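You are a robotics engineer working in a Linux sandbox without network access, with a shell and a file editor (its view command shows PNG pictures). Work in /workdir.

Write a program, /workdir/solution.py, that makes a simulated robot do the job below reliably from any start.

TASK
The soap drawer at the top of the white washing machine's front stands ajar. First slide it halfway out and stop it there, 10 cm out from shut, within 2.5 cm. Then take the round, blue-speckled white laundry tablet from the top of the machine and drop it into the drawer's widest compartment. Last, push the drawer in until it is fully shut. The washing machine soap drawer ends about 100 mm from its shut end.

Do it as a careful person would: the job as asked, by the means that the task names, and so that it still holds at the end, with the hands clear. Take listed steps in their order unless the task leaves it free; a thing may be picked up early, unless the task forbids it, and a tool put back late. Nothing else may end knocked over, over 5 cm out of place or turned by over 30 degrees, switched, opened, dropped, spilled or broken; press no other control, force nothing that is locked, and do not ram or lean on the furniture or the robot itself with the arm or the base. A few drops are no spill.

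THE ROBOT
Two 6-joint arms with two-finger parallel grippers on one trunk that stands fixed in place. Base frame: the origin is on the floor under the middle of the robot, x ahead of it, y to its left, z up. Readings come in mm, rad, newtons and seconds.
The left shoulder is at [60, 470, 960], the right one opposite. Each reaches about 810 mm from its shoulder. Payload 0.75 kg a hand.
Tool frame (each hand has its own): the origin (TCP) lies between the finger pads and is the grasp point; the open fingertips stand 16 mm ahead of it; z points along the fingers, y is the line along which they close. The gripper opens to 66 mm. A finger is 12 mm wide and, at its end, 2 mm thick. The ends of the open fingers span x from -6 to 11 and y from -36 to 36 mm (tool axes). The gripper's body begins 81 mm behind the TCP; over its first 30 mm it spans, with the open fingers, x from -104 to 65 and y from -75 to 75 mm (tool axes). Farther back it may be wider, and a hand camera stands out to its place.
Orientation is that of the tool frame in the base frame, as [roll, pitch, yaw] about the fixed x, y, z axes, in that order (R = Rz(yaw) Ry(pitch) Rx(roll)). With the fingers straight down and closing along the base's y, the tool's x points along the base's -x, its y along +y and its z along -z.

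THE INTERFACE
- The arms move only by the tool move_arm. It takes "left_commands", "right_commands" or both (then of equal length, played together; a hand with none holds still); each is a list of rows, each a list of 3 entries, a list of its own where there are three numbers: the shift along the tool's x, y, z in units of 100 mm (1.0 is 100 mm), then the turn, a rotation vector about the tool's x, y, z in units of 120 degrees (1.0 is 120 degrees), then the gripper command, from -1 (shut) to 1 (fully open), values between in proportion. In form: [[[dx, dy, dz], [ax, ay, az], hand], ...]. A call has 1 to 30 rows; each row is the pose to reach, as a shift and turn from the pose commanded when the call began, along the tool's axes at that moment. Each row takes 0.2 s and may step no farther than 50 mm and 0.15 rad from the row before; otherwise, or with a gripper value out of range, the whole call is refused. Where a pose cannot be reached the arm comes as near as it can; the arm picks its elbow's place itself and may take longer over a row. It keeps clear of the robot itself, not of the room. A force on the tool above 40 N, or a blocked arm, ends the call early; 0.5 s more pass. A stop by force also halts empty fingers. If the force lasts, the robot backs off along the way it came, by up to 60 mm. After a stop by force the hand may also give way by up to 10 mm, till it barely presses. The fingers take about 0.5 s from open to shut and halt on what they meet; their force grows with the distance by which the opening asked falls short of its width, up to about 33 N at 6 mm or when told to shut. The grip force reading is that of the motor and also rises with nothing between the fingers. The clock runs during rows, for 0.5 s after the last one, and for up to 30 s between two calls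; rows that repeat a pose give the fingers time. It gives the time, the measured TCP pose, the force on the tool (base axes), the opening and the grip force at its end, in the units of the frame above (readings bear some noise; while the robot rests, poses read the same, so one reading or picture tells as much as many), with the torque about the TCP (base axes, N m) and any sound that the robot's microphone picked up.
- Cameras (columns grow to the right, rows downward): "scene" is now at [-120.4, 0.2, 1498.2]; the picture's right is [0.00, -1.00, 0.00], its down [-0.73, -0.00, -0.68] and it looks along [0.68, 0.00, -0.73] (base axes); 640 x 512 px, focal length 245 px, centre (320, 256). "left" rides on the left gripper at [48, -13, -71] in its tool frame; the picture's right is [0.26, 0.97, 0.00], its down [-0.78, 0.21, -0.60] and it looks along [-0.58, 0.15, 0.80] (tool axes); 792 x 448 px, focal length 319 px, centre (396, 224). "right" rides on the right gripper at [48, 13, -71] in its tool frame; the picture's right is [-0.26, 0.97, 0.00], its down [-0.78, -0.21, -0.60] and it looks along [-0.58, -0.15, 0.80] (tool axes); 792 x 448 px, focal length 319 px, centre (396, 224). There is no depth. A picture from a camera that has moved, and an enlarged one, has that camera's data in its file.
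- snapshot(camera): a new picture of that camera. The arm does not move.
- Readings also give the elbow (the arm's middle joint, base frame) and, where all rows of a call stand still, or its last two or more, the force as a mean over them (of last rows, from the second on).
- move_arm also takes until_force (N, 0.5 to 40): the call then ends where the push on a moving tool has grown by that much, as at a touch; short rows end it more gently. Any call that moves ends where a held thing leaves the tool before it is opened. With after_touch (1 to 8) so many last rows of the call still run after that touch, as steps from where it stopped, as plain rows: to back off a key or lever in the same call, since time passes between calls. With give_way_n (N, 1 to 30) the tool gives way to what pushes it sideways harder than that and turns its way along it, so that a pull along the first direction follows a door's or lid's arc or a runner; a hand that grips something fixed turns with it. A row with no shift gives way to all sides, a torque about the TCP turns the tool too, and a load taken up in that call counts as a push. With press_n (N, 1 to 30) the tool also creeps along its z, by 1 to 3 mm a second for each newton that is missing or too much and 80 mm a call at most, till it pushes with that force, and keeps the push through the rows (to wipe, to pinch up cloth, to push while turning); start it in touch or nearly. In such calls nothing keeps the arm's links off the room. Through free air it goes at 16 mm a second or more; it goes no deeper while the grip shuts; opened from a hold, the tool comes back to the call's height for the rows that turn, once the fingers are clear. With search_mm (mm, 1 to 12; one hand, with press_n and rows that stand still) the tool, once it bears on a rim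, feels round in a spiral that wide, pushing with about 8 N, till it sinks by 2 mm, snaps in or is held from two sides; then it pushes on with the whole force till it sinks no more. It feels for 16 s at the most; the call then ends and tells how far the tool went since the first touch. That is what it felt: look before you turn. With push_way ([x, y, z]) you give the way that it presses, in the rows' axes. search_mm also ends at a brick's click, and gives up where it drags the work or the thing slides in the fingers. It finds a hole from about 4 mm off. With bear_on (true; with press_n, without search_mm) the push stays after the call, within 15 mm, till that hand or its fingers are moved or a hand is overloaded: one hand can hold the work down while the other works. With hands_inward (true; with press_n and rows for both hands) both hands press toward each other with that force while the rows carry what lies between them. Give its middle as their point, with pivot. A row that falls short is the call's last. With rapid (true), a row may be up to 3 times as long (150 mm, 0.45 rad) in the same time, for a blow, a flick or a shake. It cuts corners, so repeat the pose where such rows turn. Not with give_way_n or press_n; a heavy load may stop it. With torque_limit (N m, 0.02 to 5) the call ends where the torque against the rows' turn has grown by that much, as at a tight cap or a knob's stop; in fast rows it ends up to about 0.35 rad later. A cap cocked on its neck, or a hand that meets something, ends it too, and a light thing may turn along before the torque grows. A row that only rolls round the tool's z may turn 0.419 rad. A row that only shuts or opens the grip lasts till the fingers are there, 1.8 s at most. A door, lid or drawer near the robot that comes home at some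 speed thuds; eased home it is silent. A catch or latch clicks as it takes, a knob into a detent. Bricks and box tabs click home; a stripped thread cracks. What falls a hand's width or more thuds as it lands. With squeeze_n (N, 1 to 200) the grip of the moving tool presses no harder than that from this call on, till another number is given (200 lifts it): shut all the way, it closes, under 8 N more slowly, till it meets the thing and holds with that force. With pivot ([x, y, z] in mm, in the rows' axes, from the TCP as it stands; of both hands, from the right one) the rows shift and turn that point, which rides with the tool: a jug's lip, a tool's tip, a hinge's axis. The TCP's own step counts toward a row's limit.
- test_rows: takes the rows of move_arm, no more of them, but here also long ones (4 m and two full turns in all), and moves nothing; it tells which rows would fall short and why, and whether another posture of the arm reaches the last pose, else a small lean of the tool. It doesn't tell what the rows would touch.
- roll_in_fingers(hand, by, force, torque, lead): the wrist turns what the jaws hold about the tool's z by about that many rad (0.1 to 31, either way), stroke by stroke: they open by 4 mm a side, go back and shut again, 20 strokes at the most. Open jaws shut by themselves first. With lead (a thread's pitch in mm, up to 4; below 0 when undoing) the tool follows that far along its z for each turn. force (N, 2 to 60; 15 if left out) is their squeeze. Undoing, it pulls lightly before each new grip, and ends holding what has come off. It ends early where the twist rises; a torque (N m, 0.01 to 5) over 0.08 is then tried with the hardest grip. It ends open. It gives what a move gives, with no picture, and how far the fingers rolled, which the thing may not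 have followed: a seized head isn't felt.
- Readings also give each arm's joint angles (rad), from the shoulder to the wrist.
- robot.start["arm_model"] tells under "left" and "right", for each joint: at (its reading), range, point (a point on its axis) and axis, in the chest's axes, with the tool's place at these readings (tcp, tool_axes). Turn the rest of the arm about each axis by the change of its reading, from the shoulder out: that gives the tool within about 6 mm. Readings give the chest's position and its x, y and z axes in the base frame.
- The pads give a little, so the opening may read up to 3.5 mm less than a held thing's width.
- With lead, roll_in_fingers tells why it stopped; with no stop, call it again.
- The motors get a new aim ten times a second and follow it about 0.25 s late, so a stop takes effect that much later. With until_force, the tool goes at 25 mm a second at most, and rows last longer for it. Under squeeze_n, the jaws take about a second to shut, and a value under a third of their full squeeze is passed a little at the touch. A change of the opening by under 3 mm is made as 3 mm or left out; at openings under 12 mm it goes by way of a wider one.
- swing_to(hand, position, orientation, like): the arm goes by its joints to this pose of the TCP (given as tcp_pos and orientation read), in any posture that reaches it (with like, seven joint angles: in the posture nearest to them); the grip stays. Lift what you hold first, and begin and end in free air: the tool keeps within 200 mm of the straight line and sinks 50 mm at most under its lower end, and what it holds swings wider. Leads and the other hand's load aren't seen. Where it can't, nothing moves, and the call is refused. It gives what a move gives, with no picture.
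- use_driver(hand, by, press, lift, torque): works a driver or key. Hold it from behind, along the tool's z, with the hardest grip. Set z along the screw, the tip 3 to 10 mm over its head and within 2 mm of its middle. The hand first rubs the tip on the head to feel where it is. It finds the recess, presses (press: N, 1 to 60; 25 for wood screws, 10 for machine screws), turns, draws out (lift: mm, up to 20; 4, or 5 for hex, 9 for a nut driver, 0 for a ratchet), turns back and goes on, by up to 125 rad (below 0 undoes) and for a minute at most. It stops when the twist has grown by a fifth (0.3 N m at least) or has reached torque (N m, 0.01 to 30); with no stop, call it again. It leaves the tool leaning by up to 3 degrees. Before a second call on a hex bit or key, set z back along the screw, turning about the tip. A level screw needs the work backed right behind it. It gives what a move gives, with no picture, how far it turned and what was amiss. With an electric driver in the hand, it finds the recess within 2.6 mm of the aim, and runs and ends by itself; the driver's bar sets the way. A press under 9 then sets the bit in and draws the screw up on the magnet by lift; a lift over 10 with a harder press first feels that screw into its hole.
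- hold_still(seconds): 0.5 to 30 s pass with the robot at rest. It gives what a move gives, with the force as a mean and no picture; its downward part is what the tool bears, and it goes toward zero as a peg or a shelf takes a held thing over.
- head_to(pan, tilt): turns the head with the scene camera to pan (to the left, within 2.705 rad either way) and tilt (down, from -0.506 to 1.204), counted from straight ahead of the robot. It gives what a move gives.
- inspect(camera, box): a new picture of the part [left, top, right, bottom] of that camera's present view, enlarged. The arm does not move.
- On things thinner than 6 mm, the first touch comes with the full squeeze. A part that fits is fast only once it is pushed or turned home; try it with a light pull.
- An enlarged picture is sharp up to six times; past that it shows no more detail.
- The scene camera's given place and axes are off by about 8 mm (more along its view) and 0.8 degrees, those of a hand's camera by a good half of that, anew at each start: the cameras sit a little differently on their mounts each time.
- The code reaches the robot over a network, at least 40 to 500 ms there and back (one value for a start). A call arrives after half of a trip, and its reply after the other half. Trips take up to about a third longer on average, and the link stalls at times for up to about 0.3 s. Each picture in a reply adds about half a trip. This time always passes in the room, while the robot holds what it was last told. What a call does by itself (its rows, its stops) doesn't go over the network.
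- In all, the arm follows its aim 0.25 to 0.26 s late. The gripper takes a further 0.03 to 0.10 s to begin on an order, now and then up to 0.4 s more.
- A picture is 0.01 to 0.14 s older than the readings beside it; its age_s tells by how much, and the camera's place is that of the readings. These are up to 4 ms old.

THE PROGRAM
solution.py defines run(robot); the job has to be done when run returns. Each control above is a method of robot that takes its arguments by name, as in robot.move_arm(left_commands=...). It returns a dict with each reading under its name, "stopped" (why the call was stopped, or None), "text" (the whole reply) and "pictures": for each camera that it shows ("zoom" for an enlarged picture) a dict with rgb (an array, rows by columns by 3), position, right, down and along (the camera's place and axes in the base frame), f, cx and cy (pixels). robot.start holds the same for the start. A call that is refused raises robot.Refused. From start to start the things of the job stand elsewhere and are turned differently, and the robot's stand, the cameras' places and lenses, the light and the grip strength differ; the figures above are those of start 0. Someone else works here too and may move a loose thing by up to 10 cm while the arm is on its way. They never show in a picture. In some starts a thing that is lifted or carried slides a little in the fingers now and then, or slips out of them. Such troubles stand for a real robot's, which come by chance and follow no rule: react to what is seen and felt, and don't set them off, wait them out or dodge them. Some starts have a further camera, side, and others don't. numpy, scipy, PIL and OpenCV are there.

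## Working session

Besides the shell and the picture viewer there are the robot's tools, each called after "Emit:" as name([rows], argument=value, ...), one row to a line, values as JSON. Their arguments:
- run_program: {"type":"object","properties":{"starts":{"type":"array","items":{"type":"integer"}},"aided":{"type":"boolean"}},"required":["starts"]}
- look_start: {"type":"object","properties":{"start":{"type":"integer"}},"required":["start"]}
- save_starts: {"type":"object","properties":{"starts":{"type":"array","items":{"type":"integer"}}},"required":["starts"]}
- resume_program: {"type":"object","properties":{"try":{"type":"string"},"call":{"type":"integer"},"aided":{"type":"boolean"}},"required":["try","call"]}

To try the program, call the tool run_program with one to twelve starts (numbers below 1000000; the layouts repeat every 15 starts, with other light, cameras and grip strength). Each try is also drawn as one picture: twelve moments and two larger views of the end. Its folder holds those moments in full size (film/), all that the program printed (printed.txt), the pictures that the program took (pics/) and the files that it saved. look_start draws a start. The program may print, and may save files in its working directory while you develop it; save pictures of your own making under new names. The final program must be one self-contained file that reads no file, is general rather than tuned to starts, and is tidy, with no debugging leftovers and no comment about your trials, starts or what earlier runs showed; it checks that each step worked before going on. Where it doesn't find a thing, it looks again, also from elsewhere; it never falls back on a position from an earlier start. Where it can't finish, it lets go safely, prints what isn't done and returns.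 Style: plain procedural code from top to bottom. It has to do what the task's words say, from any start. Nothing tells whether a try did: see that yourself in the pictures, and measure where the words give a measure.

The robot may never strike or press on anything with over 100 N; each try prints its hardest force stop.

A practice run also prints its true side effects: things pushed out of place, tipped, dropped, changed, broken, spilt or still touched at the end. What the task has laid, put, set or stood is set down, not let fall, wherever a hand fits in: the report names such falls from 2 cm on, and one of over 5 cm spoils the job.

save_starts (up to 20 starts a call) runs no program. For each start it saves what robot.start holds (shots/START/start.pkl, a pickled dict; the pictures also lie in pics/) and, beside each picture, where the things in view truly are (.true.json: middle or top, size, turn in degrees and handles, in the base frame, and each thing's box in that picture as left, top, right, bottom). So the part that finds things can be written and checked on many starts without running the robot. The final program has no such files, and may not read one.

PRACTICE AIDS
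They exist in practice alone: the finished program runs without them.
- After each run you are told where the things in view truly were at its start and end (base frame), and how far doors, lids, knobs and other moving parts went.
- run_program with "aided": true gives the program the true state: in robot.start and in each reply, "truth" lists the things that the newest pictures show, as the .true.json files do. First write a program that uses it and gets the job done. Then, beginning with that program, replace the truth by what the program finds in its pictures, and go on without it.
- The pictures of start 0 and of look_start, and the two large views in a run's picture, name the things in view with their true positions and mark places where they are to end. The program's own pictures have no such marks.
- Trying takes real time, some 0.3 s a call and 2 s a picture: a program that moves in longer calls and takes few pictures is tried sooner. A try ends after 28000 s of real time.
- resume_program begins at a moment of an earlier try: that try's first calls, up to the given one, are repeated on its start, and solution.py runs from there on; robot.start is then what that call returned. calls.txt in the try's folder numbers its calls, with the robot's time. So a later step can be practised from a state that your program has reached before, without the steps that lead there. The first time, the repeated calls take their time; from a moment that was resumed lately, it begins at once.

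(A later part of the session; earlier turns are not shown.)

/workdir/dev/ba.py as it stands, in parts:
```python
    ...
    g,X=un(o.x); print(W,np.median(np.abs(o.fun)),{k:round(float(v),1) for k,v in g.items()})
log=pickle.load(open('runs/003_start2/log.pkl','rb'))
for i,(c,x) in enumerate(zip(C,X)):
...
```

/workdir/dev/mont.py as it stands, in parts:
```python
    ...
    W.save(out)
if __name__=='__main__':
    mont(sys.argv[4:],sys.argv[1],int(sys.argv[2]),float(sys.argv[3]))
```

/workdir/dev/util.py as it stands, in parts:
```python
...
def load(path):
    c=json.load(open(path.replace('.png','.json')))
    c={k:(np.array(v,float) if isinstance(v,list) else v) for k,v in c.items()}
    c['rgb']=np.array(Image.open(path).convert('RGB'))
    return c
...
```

```bash
cd /workdir; cat > dev/proto.py <<'EOF'
import numpy as np, pickle
from scipy.spatial.transform import Rotation as Rot
SH={'left':np.array([60,470,960.]),'right':np.array([60,-470,960.])}
S={}
LOG=[]
def read(h):
    r=S['r']; R=Rot.from_euler('xyz', r[h+'_orientation']).as_matrix()
    return np.array(r[h+'_tcp_pos'],float)+16*R[:,2],R
def brief(h,tag=''):
    r=S['r']; p,R=read(h)
    print(f"{tag} t={r['clock']} tipM={(p-S.get('O',0)).round(1)} off={(p-S[h][0]).round(1)} rot={np.degrees(Rot.from_matrix(R@S[h][1].T).as_rotvec()).round(1)} F={r[h+'_ft_force']} w={r[h+'_grip_width']} ff={r[h+'_finger_force']} stop={r['stopped']}", [l for l in r['text'].split('\n') if 'sound' in l or 'hear' in l])
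def rows(h,p,R,g,step,hold,n=None):
    p0,R0,g0=S[h]; p=np.array(p,float); R=R0 if R is None else R; g=g0 if g is None else g
    d=R0.T@((p-16*R[:,2])-(p0-16*R0[:,2])); w=Rot.from_matrix(R0.T@R).as_rotvec()
    n=n or int(max(1,np.ceil(np.linalg.norm(d)/step),np.ceil(np.linalg.norm(w)/.13)))
    S[h]=(p,R,g)
    out=[[list(d*k/n/100),list(w*k/n/np.radians(120)),g] for k in range(1,n+1)]
    return out+[out[-1]]*hold
def move(robot,h,p,R=None,g=None,step=35,hold=0,**kw):
    r=robot.move_arm(**{h+'_commands':rows(h,p,R,g,step,hold)},**kw); S['r']=r
    if r['stopped']: print('STOP',r['stopped']); S[h]=(*read(h),S[h][2])
    return r
def settle(robot,h,p,tol=2,n=6):
    for k in range(n):
        e=p-read(h)[0]
        if np.abs(e).max()<tol: break
        move(robot,h,S[h][0]+e,step=15)
def leaning(az,lean,spin=0):
    return Rot.from_euler('ZYZ',[az,-lean,spin],degrees=True).as_matrix()@np.diag([-1.,1,-1])
def natural(h,p,least=0):
    d=p-SH[h]; az=np.degrees(np.arctan2(d[1],d[0]))
    for lean in range(least,60):
        R=leaning(az,lean)
        if np.linalg.norm(p-216*R[:,2]-SH[h])<575: break
    print('lean',lean,'az',az)
    return R
def park(robot,hs):
    kw={h+'_commands':rows(h,[260,SH[h][1]*.9,1060],leaning(0,0),1,30,0,n=16) for h in hs}
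    S['r']=robot.move_arm(**kw)
def zoom(robot,p,half,tag):
    sc=S['sc']; d=np.array(p)-sc['position']; z=d@sc['along']
    u=sc['cx']+sc['f']*(d@sc['right'])/z; v=sc['cy']+sc['f']*(d@sc['down'])/z; half=half*sc['f']/z
    s=robot.inspect(camera='scene',box=[int(u-half),int(v-half*.8),int(u+half),int(v+half*.8)])
    LOG.append((tag,'zoom',S['r'],s)); return s
def snap(robot,h,tag):
    s=robot.snapshot(camera=h); LOG.append((tag,h,S['r'],s)); return s
def thing(s,n): return next((t for t in s['truth'] if t['name']==n),None)
def run(robot):
    try: job(robot)
    finally: pickle.dump((S.get('O'),LOG),open('log.pkl','wb'))
def job(robot):
    S['r']=robot.start
    for h in SH: S[h]=(*read(h),1)
    park(robot,SH)
    robot.head_to(pan=-0.15,tilt=0.8)
    s=snap(robot,'scene','first'); S['sc']=s['pictures']['scene']
    O=np.array(thing(s,'washing machine program dial')['pivot'])*[1,1,0]+[2,295,0]; S['O']=O
    s=zoom(robot,O+[120,-300,850],420,'machine')
    T=np.array(thing(s,'laundry tablet')['centre'])
    zoom(robot,O+[-30,-110,810],190,'drawer')
    C=O+[-11,-72,0]
    h='left' if C[1]>0 else 'right'; sg=1 if h=='left' else -1
    p=O+[70,-120,930]; move(robot,h,p,natural(h,p)); snap(robot,h,'calib')
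    R=leaning(0,15,-90*sg); g=45/33-1; back=R[:,1]*np.sign(R[0,1])*22.5
    p=C+[0,0,868]-back; move(robot,h,p+[0,0,25],R,g); move(robot,h,p); settle(robot,h,p); brief(h,'hover'); snap(robot,h,'hover')
    for z in (845,828,812):
        p=C+[0,0,z]-back; move(robot,h,S[h][0]+p-read(h)[0],step=10); brief(h,'down')
    s=snap(robot,h,'in'); 
    for k in range(7):
        move(robot,h,S[h][0]+[-10,0,3 if k<4 else 0],step=5); brief(h,'pull')
    s=snap(robot,h,'pulled'); print(thing(s,'washing machine soap drawer'))
    move(robot,h,S[h][0]+[8,0,0],step=5); brief(h,'free')
    move(robot,h,S[h][0]+[0,0,110],step=20); park(robot,[h])
    s=zoom(robot,O+[-30,-110,810],190,'drawer2'); op=thing(s,'washing machine soap drawer')['now']; print('open',op)
    s=zoom(robot,O+[120,-300,850],420,'machine2'); T=np.array(thing(s,'laundry tablet')['centre'])
    D=O+[(16-op)/2,-70,0]
    h2=min(SH,key=lambda h:max(np.linalg.norm((T-SH[h])[:2]),np.linalg.norm((D-SH[h])[:2])))
    p=T*[1,1,0]+[0,0,853]; R=natural(h2,p,10)
    move(robot,h2,p+[0,0,110],R); snap(robot,h2,'tab_high'); move(robot,h2,p+[0,0,32]); settle(robot,h2,p+[0,0,32]); brief(h2,'tab hover'); s=snap(robot,h2,'tab_hover')
    print(thing(s,'laundry tablet'),T)
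    zoom(robot,T,170,'tab_hover')
    settle(robot,h2,p); brief(h2,'tab low'); snap(robot,h2,'tab_low')
    move(robot,h2,S[h2][0],g=-1,hold=5,squeeze_n=15); brief(h2,'grip'); snap(robot,h2,'gripped')
    move(robot,h2,S[h2][0]+[0,0,50],step=15); brief(h2,'lift')
    p=O+[30,-70,885]; R=natural(h2,D+[0,0,885]); move(robot,h2,p+[0,0,10],R,step=25); brief(h2,'carry')
    p=D+[0,0,870]; move(robot,h2,p+[0,0,20],step=20); settle(robot,h2,p); brief(h2,'over'); snap(robot,h2,'over'); zoom(robot,O+[-30,-110,810],190,'over')
    p=D+[0,0,812]; settle(robot,h2,p); brief(h2,'low'); snap(robot,h2,'low');  zoom(robot,O+[-30,-110,810],190,'low')
    r=move(robot,h2,S[h2][0],g=44/33-1,hold=2); print(r['text'].split('head pan')[1]); brief(h2,'released'); s=snap(robot,h2,'released'); print(thing(s,'laundry tablet'))
    move(robot,h2,S[h2][0]+[0,0,120],step=20); snap(robot,h2,'after'); park(robot,[h2]); zoom(robot,O+[-30,-110,810],190,'dropped')
    R=leaning(0,22); p=O+[-2-op-15,-110,803]
    move(robot,h,p+[0,0,80],R,-.3); settle(robot,h,p+[0,0,45]); snap(robot,h,'push_hover'); settle(robot,h,p); brief(h,'push start'); snap(robot,h,'push_start')
    move(robot,h,S[h][0]+[op-15,0,0],step=10); brief(h,'push')
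    for k in range(9):
        r=move(robot,h,S[h][0]+[5,0,0],step=5); brief(h,'push'); print(r['text'].split('head pan')[1])
        if r['stopped']: break
    s=snap(robot,h,'pushed'); print(thing(s,'washing machine soap drawer'))
    move(robot,h,S[h][0]+[-40,0,30],step=20); move(robot,h,S[h][0]+[0,0,100]); park(robot,[h]); zoom(robot,O+[-30,-110,810],190,'shut')
EOF
cp dev/proto.py solution.py
```

```text
(no output)
```

Emit:
run_program(starts=[2], aided=true)

```text
start 2: the program ran to its end; ended at 101 s after 85 calls; force stops 0; side effects: none; picture: runs/005_start2/film.png
truly, at the start (base frame, mm): washing machine soap drawer middle [477.0, 36.0, 770.0], slid to 40.0 (shut 0.0, open 200.0); laundry tablet middle [480.0, -51.0, 859.0], turned 52.0 degrees; washing machine soap drawer inside top [500.0, 80.0, 741.0], turned -90.0 degrees; washing machine program dial middle [426.0, -145.0, 776.0], turned to 0.0 degrees (shut 0.0, open 315.0); washing machine power button middle [434.0, -300.0, 760.0], slid to -0.0 (shut 0.0, open 2.0)
truly, at the end (base frame, mm): washing machine soap drawer middle [517.0, 36.0, 770.0], slid to -0.0 (shut 0.0, open 200.0); laundry tablet middle [491.0, -103.0, 859.0], turned 57.0 degrees; washing machine start button middle [434.0, -405.0, 760.0], slid to -0.0 (shut 0.0, open 2.0); washing machine power button middle [434.0, -300.0, 760.0], slid to -0.0 (shut 0.0, open 2.0); tumble dryer water tank middle [488.0, -602.0, 768.0], slid to 0.0 (shut 0.0, open 200.0)
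truly, parts that move: washing machine soap drawer slides from 0 (shut) to 200 (open) mm: 40 at the start, -0 to 107.6 on the way, -0 at the end; washing machine program dial turns from 0 (shut) to 315 (open) degrees: 0 at the start, 0 to 0 on the way, 0 at the end; washing machine power button slides from 0 (shut) to 2 (open) mm: -0 at the start, -0 to -0 on the way, -0 at the end; washing machine start button slides from 0 (shut) to 2 (open) mm: -0 at the start, -0 to -0 on the way, -0 at the end; tumble dryer water tank slides from 0 (shut) to 200 (open) mm: 0 at the start, 0 to 0 on the way, 0 at the end; washing machine door turns from 0 (shut) to 130 (open) degrees: 0 at the start, 0 to 0 on the way, 0 at the end
.    3.1] rot=[-1.5  1.4 -2.5] F=[-5.4, -7.1, 0.7] w=0.0 ff=2.4 stop=None []
over t=58.6 tipM=[-46.7 -70.8 868.1] off=[  0.7 -23.1   3.3] rot=[-1.6  1.2 -2.3] F=[-15.9, -27.0, -3.5] w=0.0 ff=2.6 stop=None []
low t=61.6 tipM=[-46.6 -70.9 810.2] off=[  0.4 -22.3   9.4] rot=[-1.2  1.  -2.2] F=[5.6, 7.4, 4.2] w=0.0 ff=3.2 stop=None []
, tilt: [-0.15, 0.798]
released t=64.1 tipM=[-47.4 -72.5 807.8] off=[ -0.3 -23.9   7. ] rot=[-1.6  1.1 -2.2] F=[-11.2, -18.9, -1.9] w=43.6 ff=0.0 stop=None []
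{'name': 'laundry tablet', 'centre': [491.0, -103.0, 859.0], 'size': [36.0, 36.0, 18.0], 'yaw': 57.0, 'tilt': 0, 'foot_top_z': [850.0, 868.0]}
push start t=83.0 tipM=[-124.9 -110.5  802.9] off=[ 0.4 -3.6  8.1] rot=[-0.7 -0.2 -0.1] F=[1.3, -5.5, 6.1] w=23.6 ff=0.1 stop=None []
push t=86.0 tipM=[ -36.2 -108.9  797.3] off=[-3.5 -2.   2.5] rot=[-0.2  0.2 -0.2] F=[-12.7, 17.8, 1.7] w=23.6 ff=0.0 stop=None []
push t=86.9 tipM=[ -30.9 -109.   797.3] off=[-3.2 -2.1  2.5] rot=[-0.2  0.2 -0.2] F=[-13.6, 18.3, 3.7] w=23.6 ff=0.1 stop=None []
, tilt: [-0.15, 0.798]
push t=87.8 tipM=[ -25.7 -108.9  797.4] off=[-3.  -2.   2.6] rot=[-0.3  0.3 -0.2] F=[-13.5, 17.0, 1.5] w=23.6 ff=0.1 stop=None []
, tilt: [-0.15, 0.798]
push t=88.7 tipM=[ -20.7 -109.   797.4] off=[-3.  -2.1  2.6] rot=[-0.3  0.3 -0.2] F=[-13.5, 18.9, 2.4] w=23.6 ff=0.1 stop=None []
, tilt: [-0.15, 0.798]
push t=89.6 tipM=[ -16.6 -109.1  797.3] off=[-3.9 -2.2  2.5] rot=[-0.3  0.3 -0.1] F=[-13.9, 18.4, 1.8] w=23.6 ff=0.1 stop=None []
, tilt: [-0.15, 0.798]
push t=90.5 tipM=[ -12.  -109.2  797.4] off=[-4.3 -2.3  2.6] rot=[-0.2  0.4 -0.2] F=[-14.4, 19.4, 1.3] w=23.6 ff=0.3 stop=None []
, tilt: [-0.15, 0.798]
push t=91.4 tipM=[  -6.7 -109.   797.4] off=[-4.  -2.1  2.6] rot=[-0.2  0.3 -0.2] F=[-14.8, 18.9, 2.5] w=23.6 ff=0.0 stop=None []
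, tilt: [-0.15, 0.798]
push t=92.3 tipM=[  -5.7 -110.3  796.3] off=[-8.  -3.4  1.5] rot=[-0.2  0.6 -0.2] F=[-18.6, 21.3, 4.5] w=23.8 ff=0.9 stop=None []
, tilt: [-0.15, 0.798]
push t=93.3 tipM=[  -5.2 -111.9  795.7] off=[-12.5  -5.    0.9] rot=[-0.2  1.  -0.2] F=[-22.6, 22.9, 5.3] w=24.1 ff=1.6 stop=None []
, tilt: [-0.15, 0.798]
push t=94.2 tipM=[  -2.8 -112.3  795.1] off=[-15.2  -5.4   0.3] rot=[-0.2  1.2 -0.2] F=[-23.9, 22.9, 4.9] w=24.1 ff=1.9 stop=None ['heard: click']
, tilt: [-0.15, 0.798]
heard: click
{'name': 'washing machine soap drawer', 'centre': [517.0, 36.0, 770.0], 'handles': [[412.0, 40.0, 751.0]], 'moves': 'slides', 'axis': [-1.0, 0.0, 0.0], 'now': 0.1, 'shut_open': [0.0, 200.0]}
```

```bash
cd /workdir; cat $(ls -d runs/* | tail -1)/printed.txt | cut -c1-260
```

```text
lean 22 az -44.48383577023517
hover t=14.3 tipM=[-31.7 -72.5 862.9] off=[ 2.3 -1.5  6.1] rot=[-0.5  0.1 -0.1] F=[4.4, -6.3, 5.7] w=45.0 ff=0.3 stop=None []
down t=15.8 tipM=[-33.  -71.6 840.8] off=[ 2.  -1.1  7.8] rot=[-0.7  0.  -0.1] F=[3.0, -5.0, 5.9] w=45.0 ff=0.0 stop=None []
down t=16.9 tipM=[-32.2 -72.4 821.6] off=[ 2.5 -1.5  7.2] rot=[-0.7 -0.1  0. ] F=[4.5, -4.6, 5.9] w=45.0 ff=0.1 stop=None []
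down t=18.0 tipM=[-32.9 -72.7 805.7] off=[ 2.3 -2.2  6.6] rot=[-0.7 -0.1  0. ] F=[3.7, -4.4, 6.3] w=45.0 ff=0.0 stop=None []
pull t=19.6 tipM=[-43.  -70.2 798.1] off=[ 2.3  0.3 -3.9] rot=[0.3 0.4 0. ] F=[9.9, -11.8, -0.9] w=45.2 ff=1.3 stop=None []
pull t=20.9 tipM=[-53.1 -67.9 793.5] off=[  2.2   2.6 -11.5] rot=[1.  0.9 0.1] F=[13.8, -16.7, -3.4] w=45.2 ff=0.9 stop=None []
pull t=22.2 tipM=[-64.4 -67.9 794.5] off=[  0.9   2.6 -13.5] rot=[1.2 1.1 0.1] F=[14.1, -17.6, -5.7] w=45.2 ff=0.4 stop=None []
pull t=23.5 tipM=[-73.9 -67.4 797.5] off=[  1.3   3.  -13.5] rot=[1.3 1.  0.1] F=[13.0, -16.8, -6.4] w=45.2 ff=0.2 stop=None []
pull t=24.6 tipM=[-84.2 -66.9 798.3] off=[  1.    3.5 -12.7] rot=[1.3 1.  0.1] F=[12.8, -16.9, -4.9] w=45.2 ff=0.6 stop=None []
pull t=25.7 tipM=[-93.6 -67.1 799.2] off=[  1.7   3.4 -11.8] rot=[1.3 0.9 0.1] F=[12.7, -16.4, -5.9] w=45.2 ff=0.0 stop=None []
pull t=26.8 tipM=[-103.4  -67.6  799.9] off=[  1.9   2.9 -11.1] rot=[1.3 0.9 0.2] F=[11.6, -17.5, -5.3] w=45.2 ff=0.9 stop=None []
{'name': 'washing machine soap drawer', 'centre': [410.0, 36.0, 770.0], 'handles': [[305.0, 40.0, 751.0]], 'moves': 'slides', 'axis': [-1.0, 0.0, 0.0], 'now': 107.5, 'shut_open': [0.0, 200.0]}
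free t=28.1 tipM=[-101.9  -66.4  800.1] off=[ -4.6   4.1 -10.9] rot=[ 1.4  0.9 -0.1] F=[-3.0, 3.8, -5.5] w=45.0 ff=0.0 stop=None []
open 107.6
lean 10 az 44.9317094727278
tab hover t=40.3 tipM=[  41.3 -201.3  886.6] off=[-1.5 -0.9  4.4] rot=[ 0.4  0.  -0.2] F=[-9.9, -10.8, 0.4] w=66.1 ff=0.0 stop=None []
{'name': 'laundry tablet', 'centre': [493.0, -100.0, 859.0], 'size': [36.0, 36.0, 18.0], 'yaw': 55.0, 'tilt': 0, 'foot_top_z': [850.0, 868.0]} [480. -51. 859.]
tab low t=44.1 tipM=[  42.1 -200.1  851.7] off=[2.7 5.3 5.6] rot=[ 1.  -0.8  0.8] F=[18.7, 20.4, 8.9] w=65.9 ff=0.0 stop=None []
grip t=49.5 tipM=[  43.7 -206.5  849.8] off=[ 4.3 -1.   3.7] rot=[ 0.4 -0.5 -0.3] F=[-5.1, -7.9, 0.1] w=0.0 ff=2.6 stop=None []
lift t=51.2 tipM=[  36.4 -207.9  872.3] off=[ -3.   -2.5 -23.7] rot=[-1.5  1.7 -0.2] F=[-2.5, -3.2, -9.1] w=0.0 ff=2.7 stop=None []
lean 23 az 58.868023811782166
carry t=53.1 tipM=[ 31.4 -94.  898.1] off=[  1.4 -24.    3.1] rot=[-1.5  1.4 -2.5] F=[-5.4, -7.1, 0.7] w=0.0 ff=2.4 stop=None []
over t=58.6 tipM=[-46.7 -70.8 868.1] off=[  0.7 -23.1   3.3] rot=[-1.6  1.2 -2.3] F=[-15.9, -27.0, -3.5] w=0.0 ff=2.6 stop=None []
low t=61.6 tipM=[-46.6 -70.9 810.2] off=[  0.4 -22.3   9.4] rot=[-1.2  1.  -2.2] F=[5.6, 7.4, 4.2] w=0.0 ff=3.2 stop=None []
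, tilt: [-0.15, 0.798]
released t=64.1 tipM=[-47.4 -72.5 807.8] off=[ -0.3 -23.9   7. ] rot=[-1.6  1.1 -2.2] F=[-11.2, -18.9, -1.9] w=43.6 ff=0.0 stop=None []
{'name': 'laundry tablet', 'centre': [491.0, -103.0, 859.0], 'size': [36.0, 36.0, 18.0], 'yaw': 57.0, 'tilt': 0, 'foot_top_z': [850.0, 868.0]}
push start t=83.0 tipM=[-124.9 -110.5  802.9] off=[ 0.4 -3.6  8.1] rot=[-0.7 -0.2 -0.1] F=[1.3, -5.5, 6.1] w=23.6 ff=0.1 stop=None []
push t=86.0 tipM=[ -36.2 -108.9  797.3] off=[-3.5 -2.   2.5] rot=[-0.2  0.2 -0.2] F=[-12.7, 17.8, 1.7] w=23.6 ff=0.0 stop=None []
push t=86.9 tipM=[ -30.9 -109.   797.3] off=[-3.2 -2.1  2.5] rot=[-0.2  0.2 -0.2] F=[-13.6, 18.3, 3.7] w=23.6 ff=0.1 stop=None []
, tilt: [-0.15, 0.798]
push t=87.8 tipM=[ -25.7 -108.9  797.4] off=[-3.  -2.   2.6] rot=[-0.3  0.3 -0.2] F=[-13.5, 17.0, 1.5] w=23.6 ff=0.1 stop=None []
, tilt: [-0.15, 0.798]
push t=88.7 tipM=[ -20.7 -109.   797.4] off=[-3.  -2.1  2.6] rot=[-0.3  0.3 -0.2] F=[-13.5, 18.9, 2.4] w=23.6 ff=0.1 stop=None []
, tilt: [-0.15, 0.798]
push t=89.6 tipM=[ -16.6 -109.1  797.3] off=[-3.9 -2.2  2.5] rot=[-0.3  0.3 -0.1] F=[-13.9, 18.4, 1.8] w=23.6 ff=0.1 stop=None []
, tilt: [-0.15, 0.798]
push t=90.5 tipM=[ -12.  -109.2  797.4] off=[-4.3 -2.3  2.6] rot=[-0.2  0.4 -0.2] F=[-14.4, 19.4, 1.3] w=23.6 ff=0.3 stop=None []
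, tilt: [-0.15, 0.798]
push t=91.4 tipM=[  -6.7 -109.   797.4] off=[-4.  -2.1  2.6] rot=[-0.2  0.3 -0.2] F=[-14.8, 18.9, 2.5] w=23.6 ff=0.0 stop=None []
, tilt: [-0.15, 0.798]
push t=92.3 tipM=[  -5.7 -110.3  796.3] off=[-8.  -3.4  1.5] rot=[-0.2  0.6 -0.2] F=[-18.6, 21.3, 4.5] w=23.8 ff=0.9 stop=None []
, tilt: [-0.15, 0.798]
push t=93.3 tipM=[  -5.2 -111.9  795.7] off=[-12.5  -5.    0.9] rot=[-0.2  1.  -0.2] F=[-22.6, 22.9, 5.3] w=24.1 ff=1.6 stop=None []
, tilt: [-0.15, 0.798]
push t=94.2 tipM=[  -2.8 -112.3  795.1] off=[-15.2  -5.4   0.3] rot=[-0.2  1.2 -0.2] F=[-23.9, 22.9, 4.9] w=24.1 ff=1.9 stop=None ['heard: click']
, tilt: [-0.15, 0.798]
heard: click
{'name': 'washing machine soap drawer', 'centre': [517.0, 36.0, 770.0], 'handles': [[412.0, 40.0, 751.0]], 'moves': 'slides', 'axis': [-1.0, 0.0, 0.0], 'now': 0.1, 'shut_open': [0.0, 200.0]}
```

```bash
cd /workdir; cat > dev/showlog.py <<'EOF'
import sys,pickle,numpy as np,cv2
def show(run,tags,out,cols=2,k=1.0):
    O,L=pickle.load(open(run+'/log.pkl','rb')); ims=[]
    for tag,cam,r,s in L:
        if tags and not any(t==tag+':'+cam or t==tag or t==cam for t in tags): continue
        im=s['pictures'][cam]['rgb'][...,::-1].copy(); cv2.putText(im,tag+':'+cam,(5,15),0,.5,(0,255,0),1); ims.append(cv2.resize(im,None,fx=k,fy=k,interpolation=cv2.INTER_AREA))
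    tile(ims,out,cols)
def tile(ims,out,cols):
    h=max(i.shape[0] for i in ims); w=max(i.shape[1] for i in ims)
    W=np.zeros((h*((len(ims)+cols-1)//cols),w*cols,3),np.uint8)
    for i,im in enumerate(ims): W[i//cols*h:i//cols*h+im.shape[0],i%cols*w:i%cols*w+im.shape[1]]=im
    cv2.imwrite(out,W)
if __name__=='__main__': show(sys.argv[1],sys.argv[5:],sys.argv[2],int(sys.argv[3]),float(sys.argv[4]))
EOF
python3 dev/showlog.py runs/005_start2 pics/m1.png 3 0.75 left right;  python3 dev/showlog.py runs/005_start2 pics/m2.png 3 0.7 zoom
```

```text
(no output)
```

View /workdir/pics/m1.png

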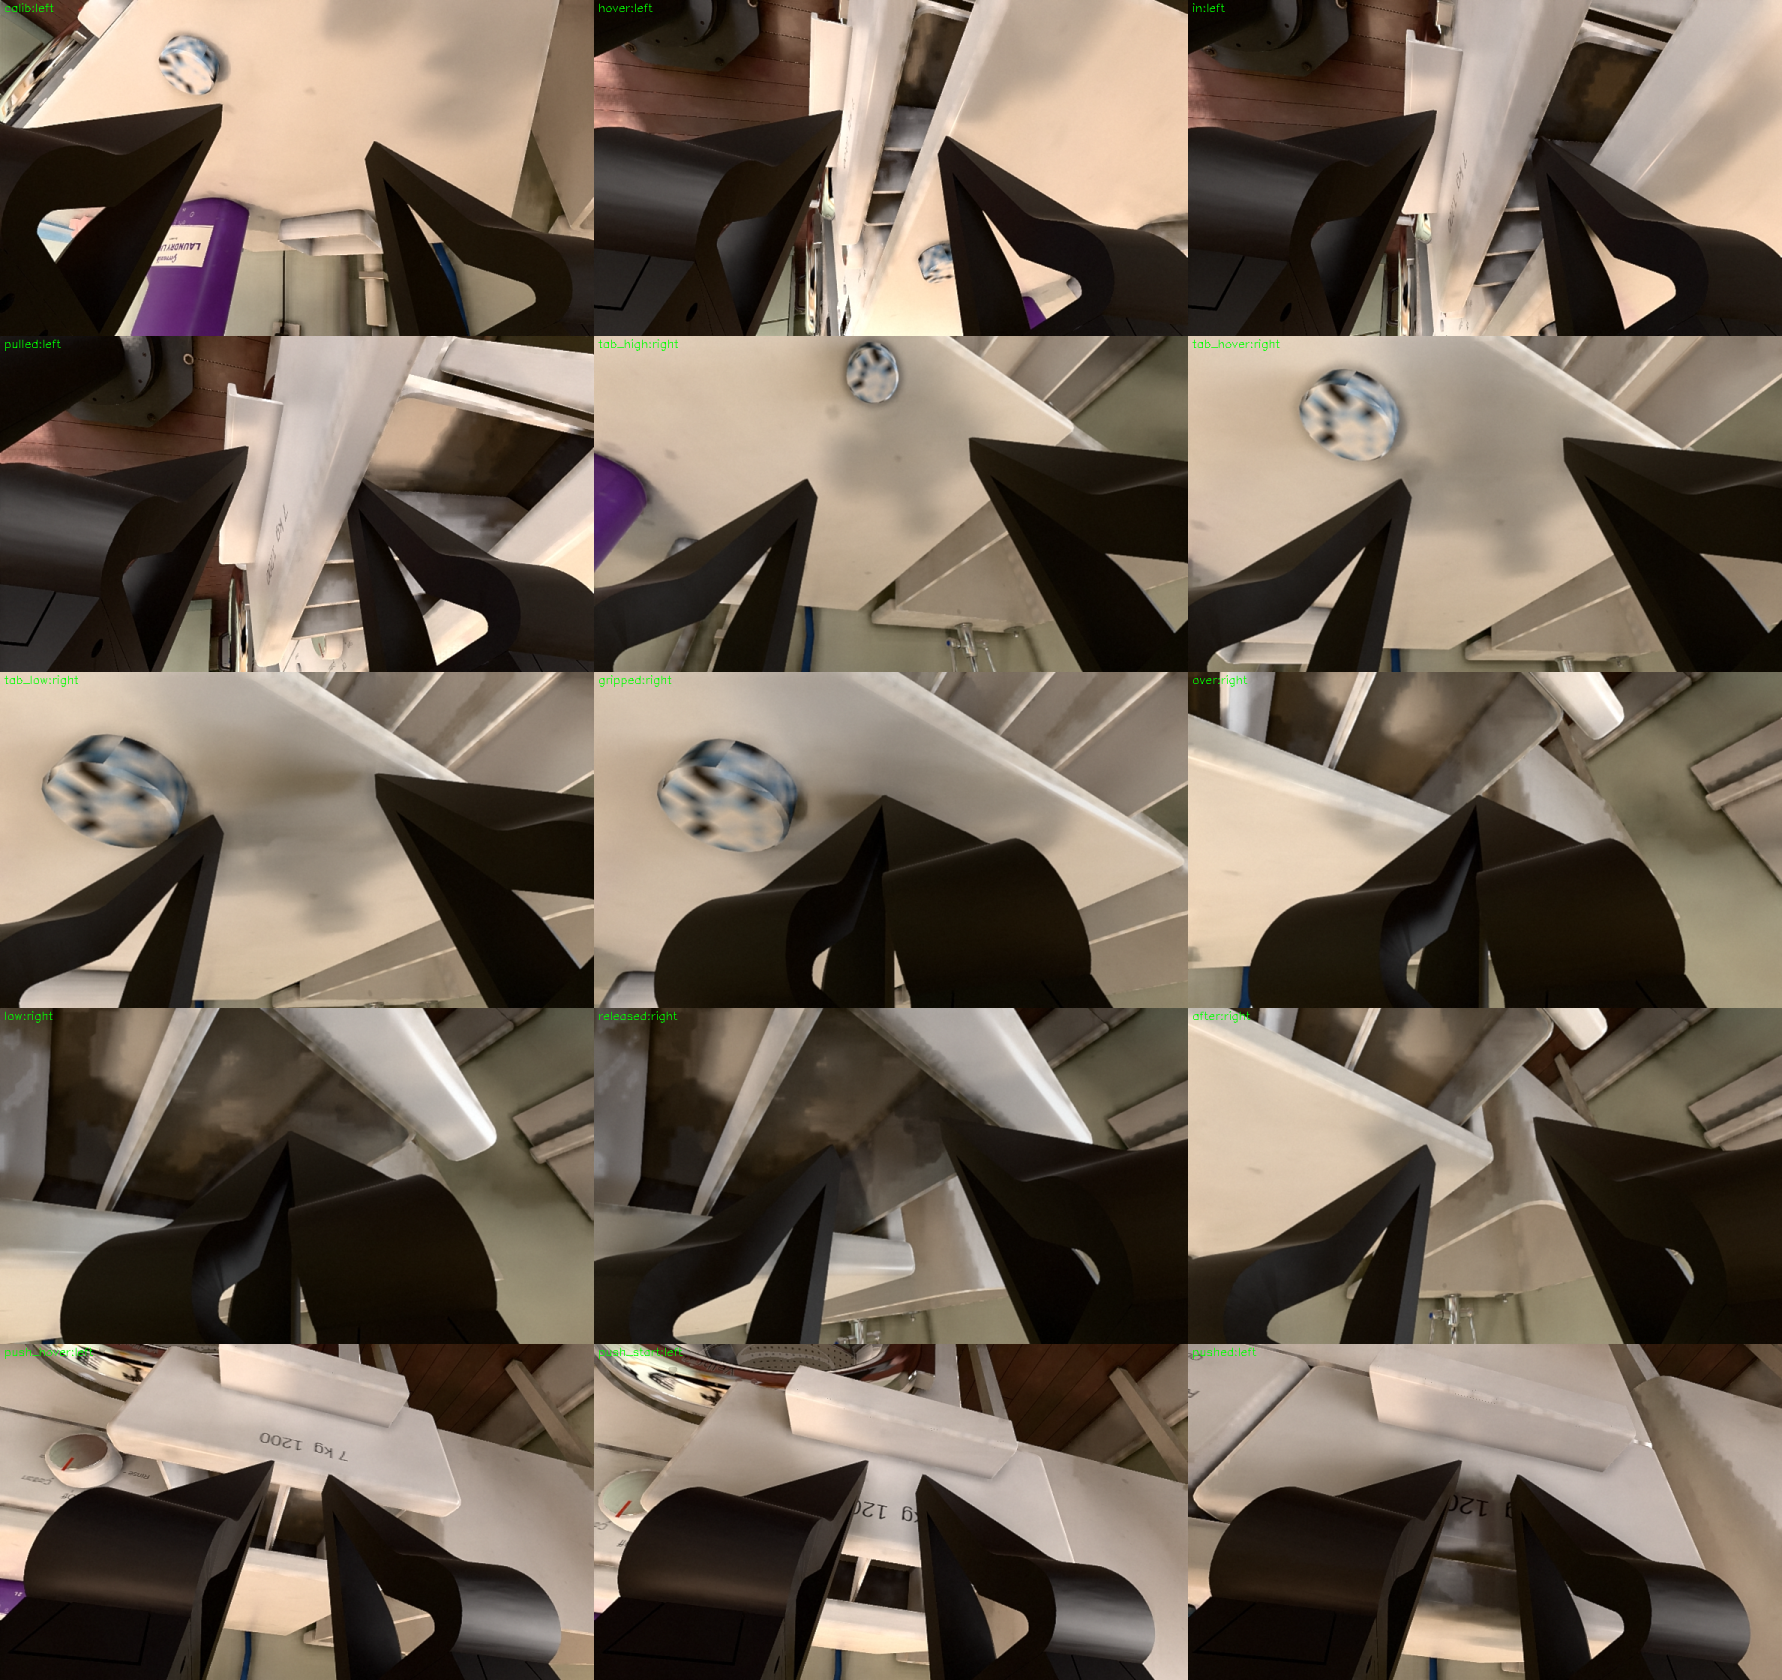

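View /workdir/pics/m2.png

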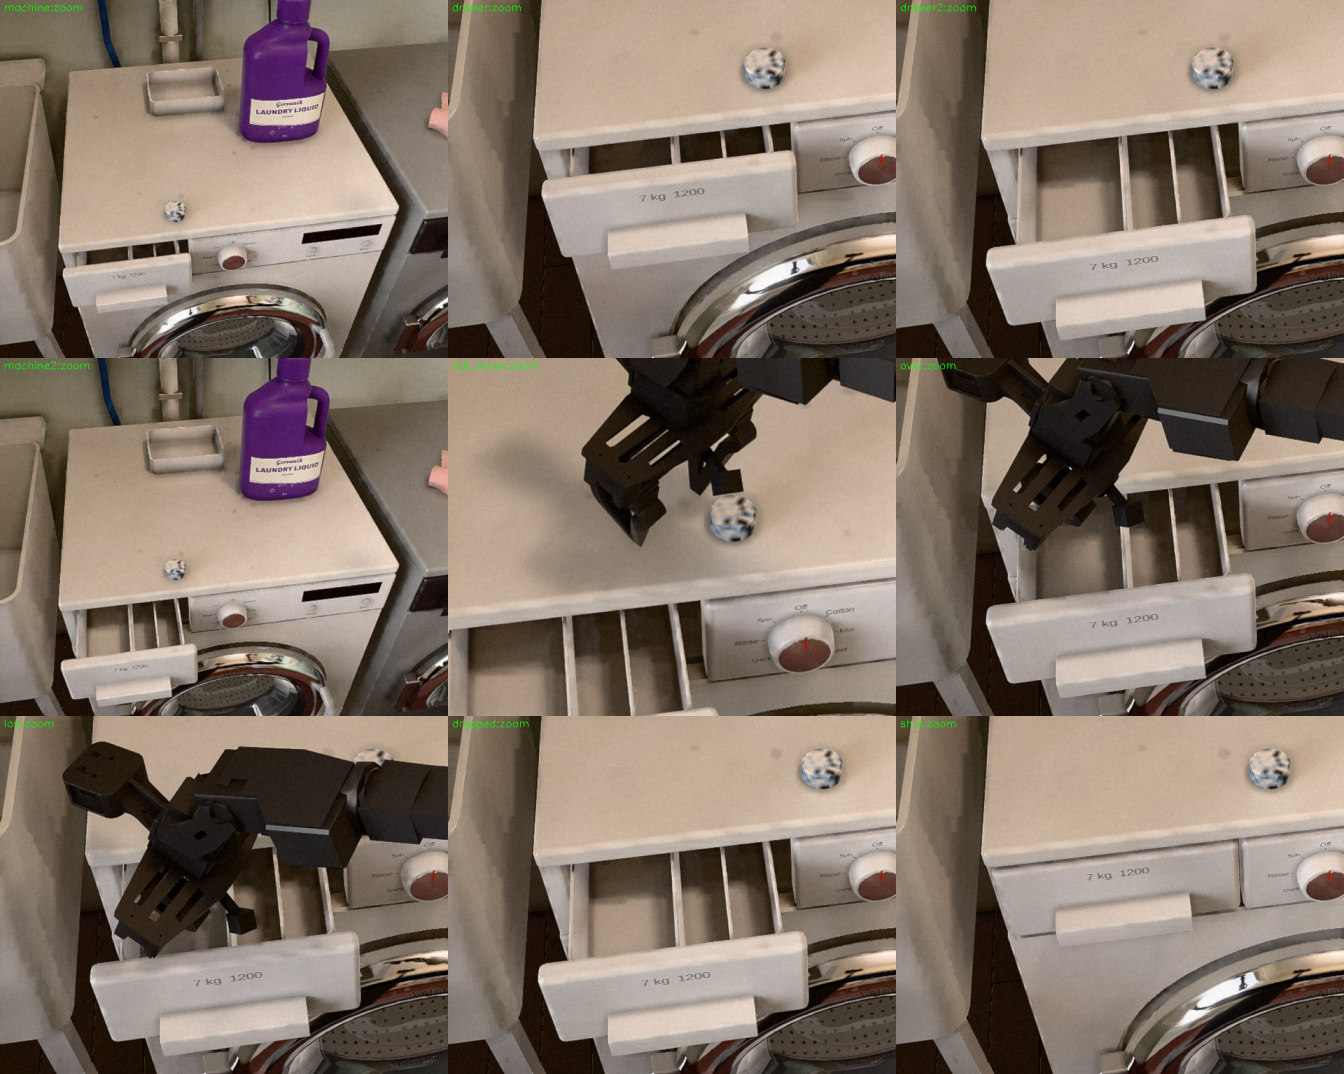

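```bash
cd /workdir; python3 - <<'EOF'
s=open('dev/proto.py').read()
s=s.replace("""    if r['stopped']: print('STOP',r['stopped']); S[h]=(*read(h),S[h][2])
""","""    extra=r['text'].split('head pan')[1].split('\\n')[1:]+r['text'].split('clock:')[0].split('\\n')[:-1]
    if extra: print('EXTRA',extra)
    if r['stopped']: print('STOP',r['stopped']); S[h]=(*read(h),S[h][2])
""")
s=s.replace("p=O+[70,-120,930]; move(robot,h,p,natural(h,p)); snap(robot,h,'calib')","p=O+[-40,-130,950]; move(robot,h,p,leaning(0,8) if np.linalg.norm(p-216*leaning(0,8)[:,2]-SH[h])<585 else natural(h,p)); snap(robot,h,'calib'); zoom(robot,O+[-30,-110,880],190,'calib')")
a=s.index("    p=T*[1,1,0]"); b=s.index("    move(robot,h2,S[h2][0],g=-1")
s=s[:a]+"""    for k in range(3):
        p=T*[1,1,0]+[0,0,853]; R=natural(h2,p+[0,0,70],10)
        move(robot,h2,p+[0,0,90],R); snap(robot,h2,'tab_high'); move(robot,h2,p+[0,0,32]); settle(robot,h2,p+[0,0,32]); brief(h2,'tab hover'); s=snap(robot,h2,'tab_hover')
        zoom(robot,T,170,'tab_hover')
        t=thing(s,'laundry tablet') or thing(LOG[-1][3],'laundry tablet'); T2=np.array(t['centre'])
        if np.linalg.norm(T2-T)<3: break
        print('moved',T,T2); T=T2
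    settle(robot,h2,p); brief(h2,'tab low'); snap(robot,h2,'tab_low')
"""+s[b:]
s=s.replace("R=natural(h2,D+[0,0,885])","R=natural(h2,p+[0,0,10])").replace("move(robot,h2,S[h2][0]+[0,0,50],step=15)","move(robot,h2,S[h2][0]+[0,0,60],step=15)")
s=s.replace("p=D+[0,0,870]; move(robot,h2,p+[0,0,20],step=20)","p=D+[0,0,870]; R=natural(h2,p+[0,0,20]); move(robot,h2,p+[0,0,25],R,step=20)")
s=s.replace("print(r['text'].split('head pan')[1]); ","").replace("; print(r['text'].split('head pan')[1])","")
s=s.replace("    for k in range(9):\n        r=move(robot,h,S[h][0]+[5,0,0],step=5); brief(h,'push')\n        if r['stopped']: break","    move(robot,h,S[h][0]+[20,0,0],step=10)\n    for k in range(14):\n        r=move(robot,h,S[h][0]+[4,0,0],step=5); brief(h,'push')\n        if r['stopped'] or 'click' in r['text']: break")
s=s.replace("    for k in range(7):\n        move(robot,h,S[h][0]+[-10,0,3 if k<4 else 0],step=5); brief(h,'pull')","    for k in range(2):\n        move(robot,h,S[h][0]+[-33,0,12 if k<1 else 0],step=6); brief(h,'pull')")
open('dev/proto.py','w').write(s)
EOF
cp dev/proto.py solution.py
```

```text
(no output)
```

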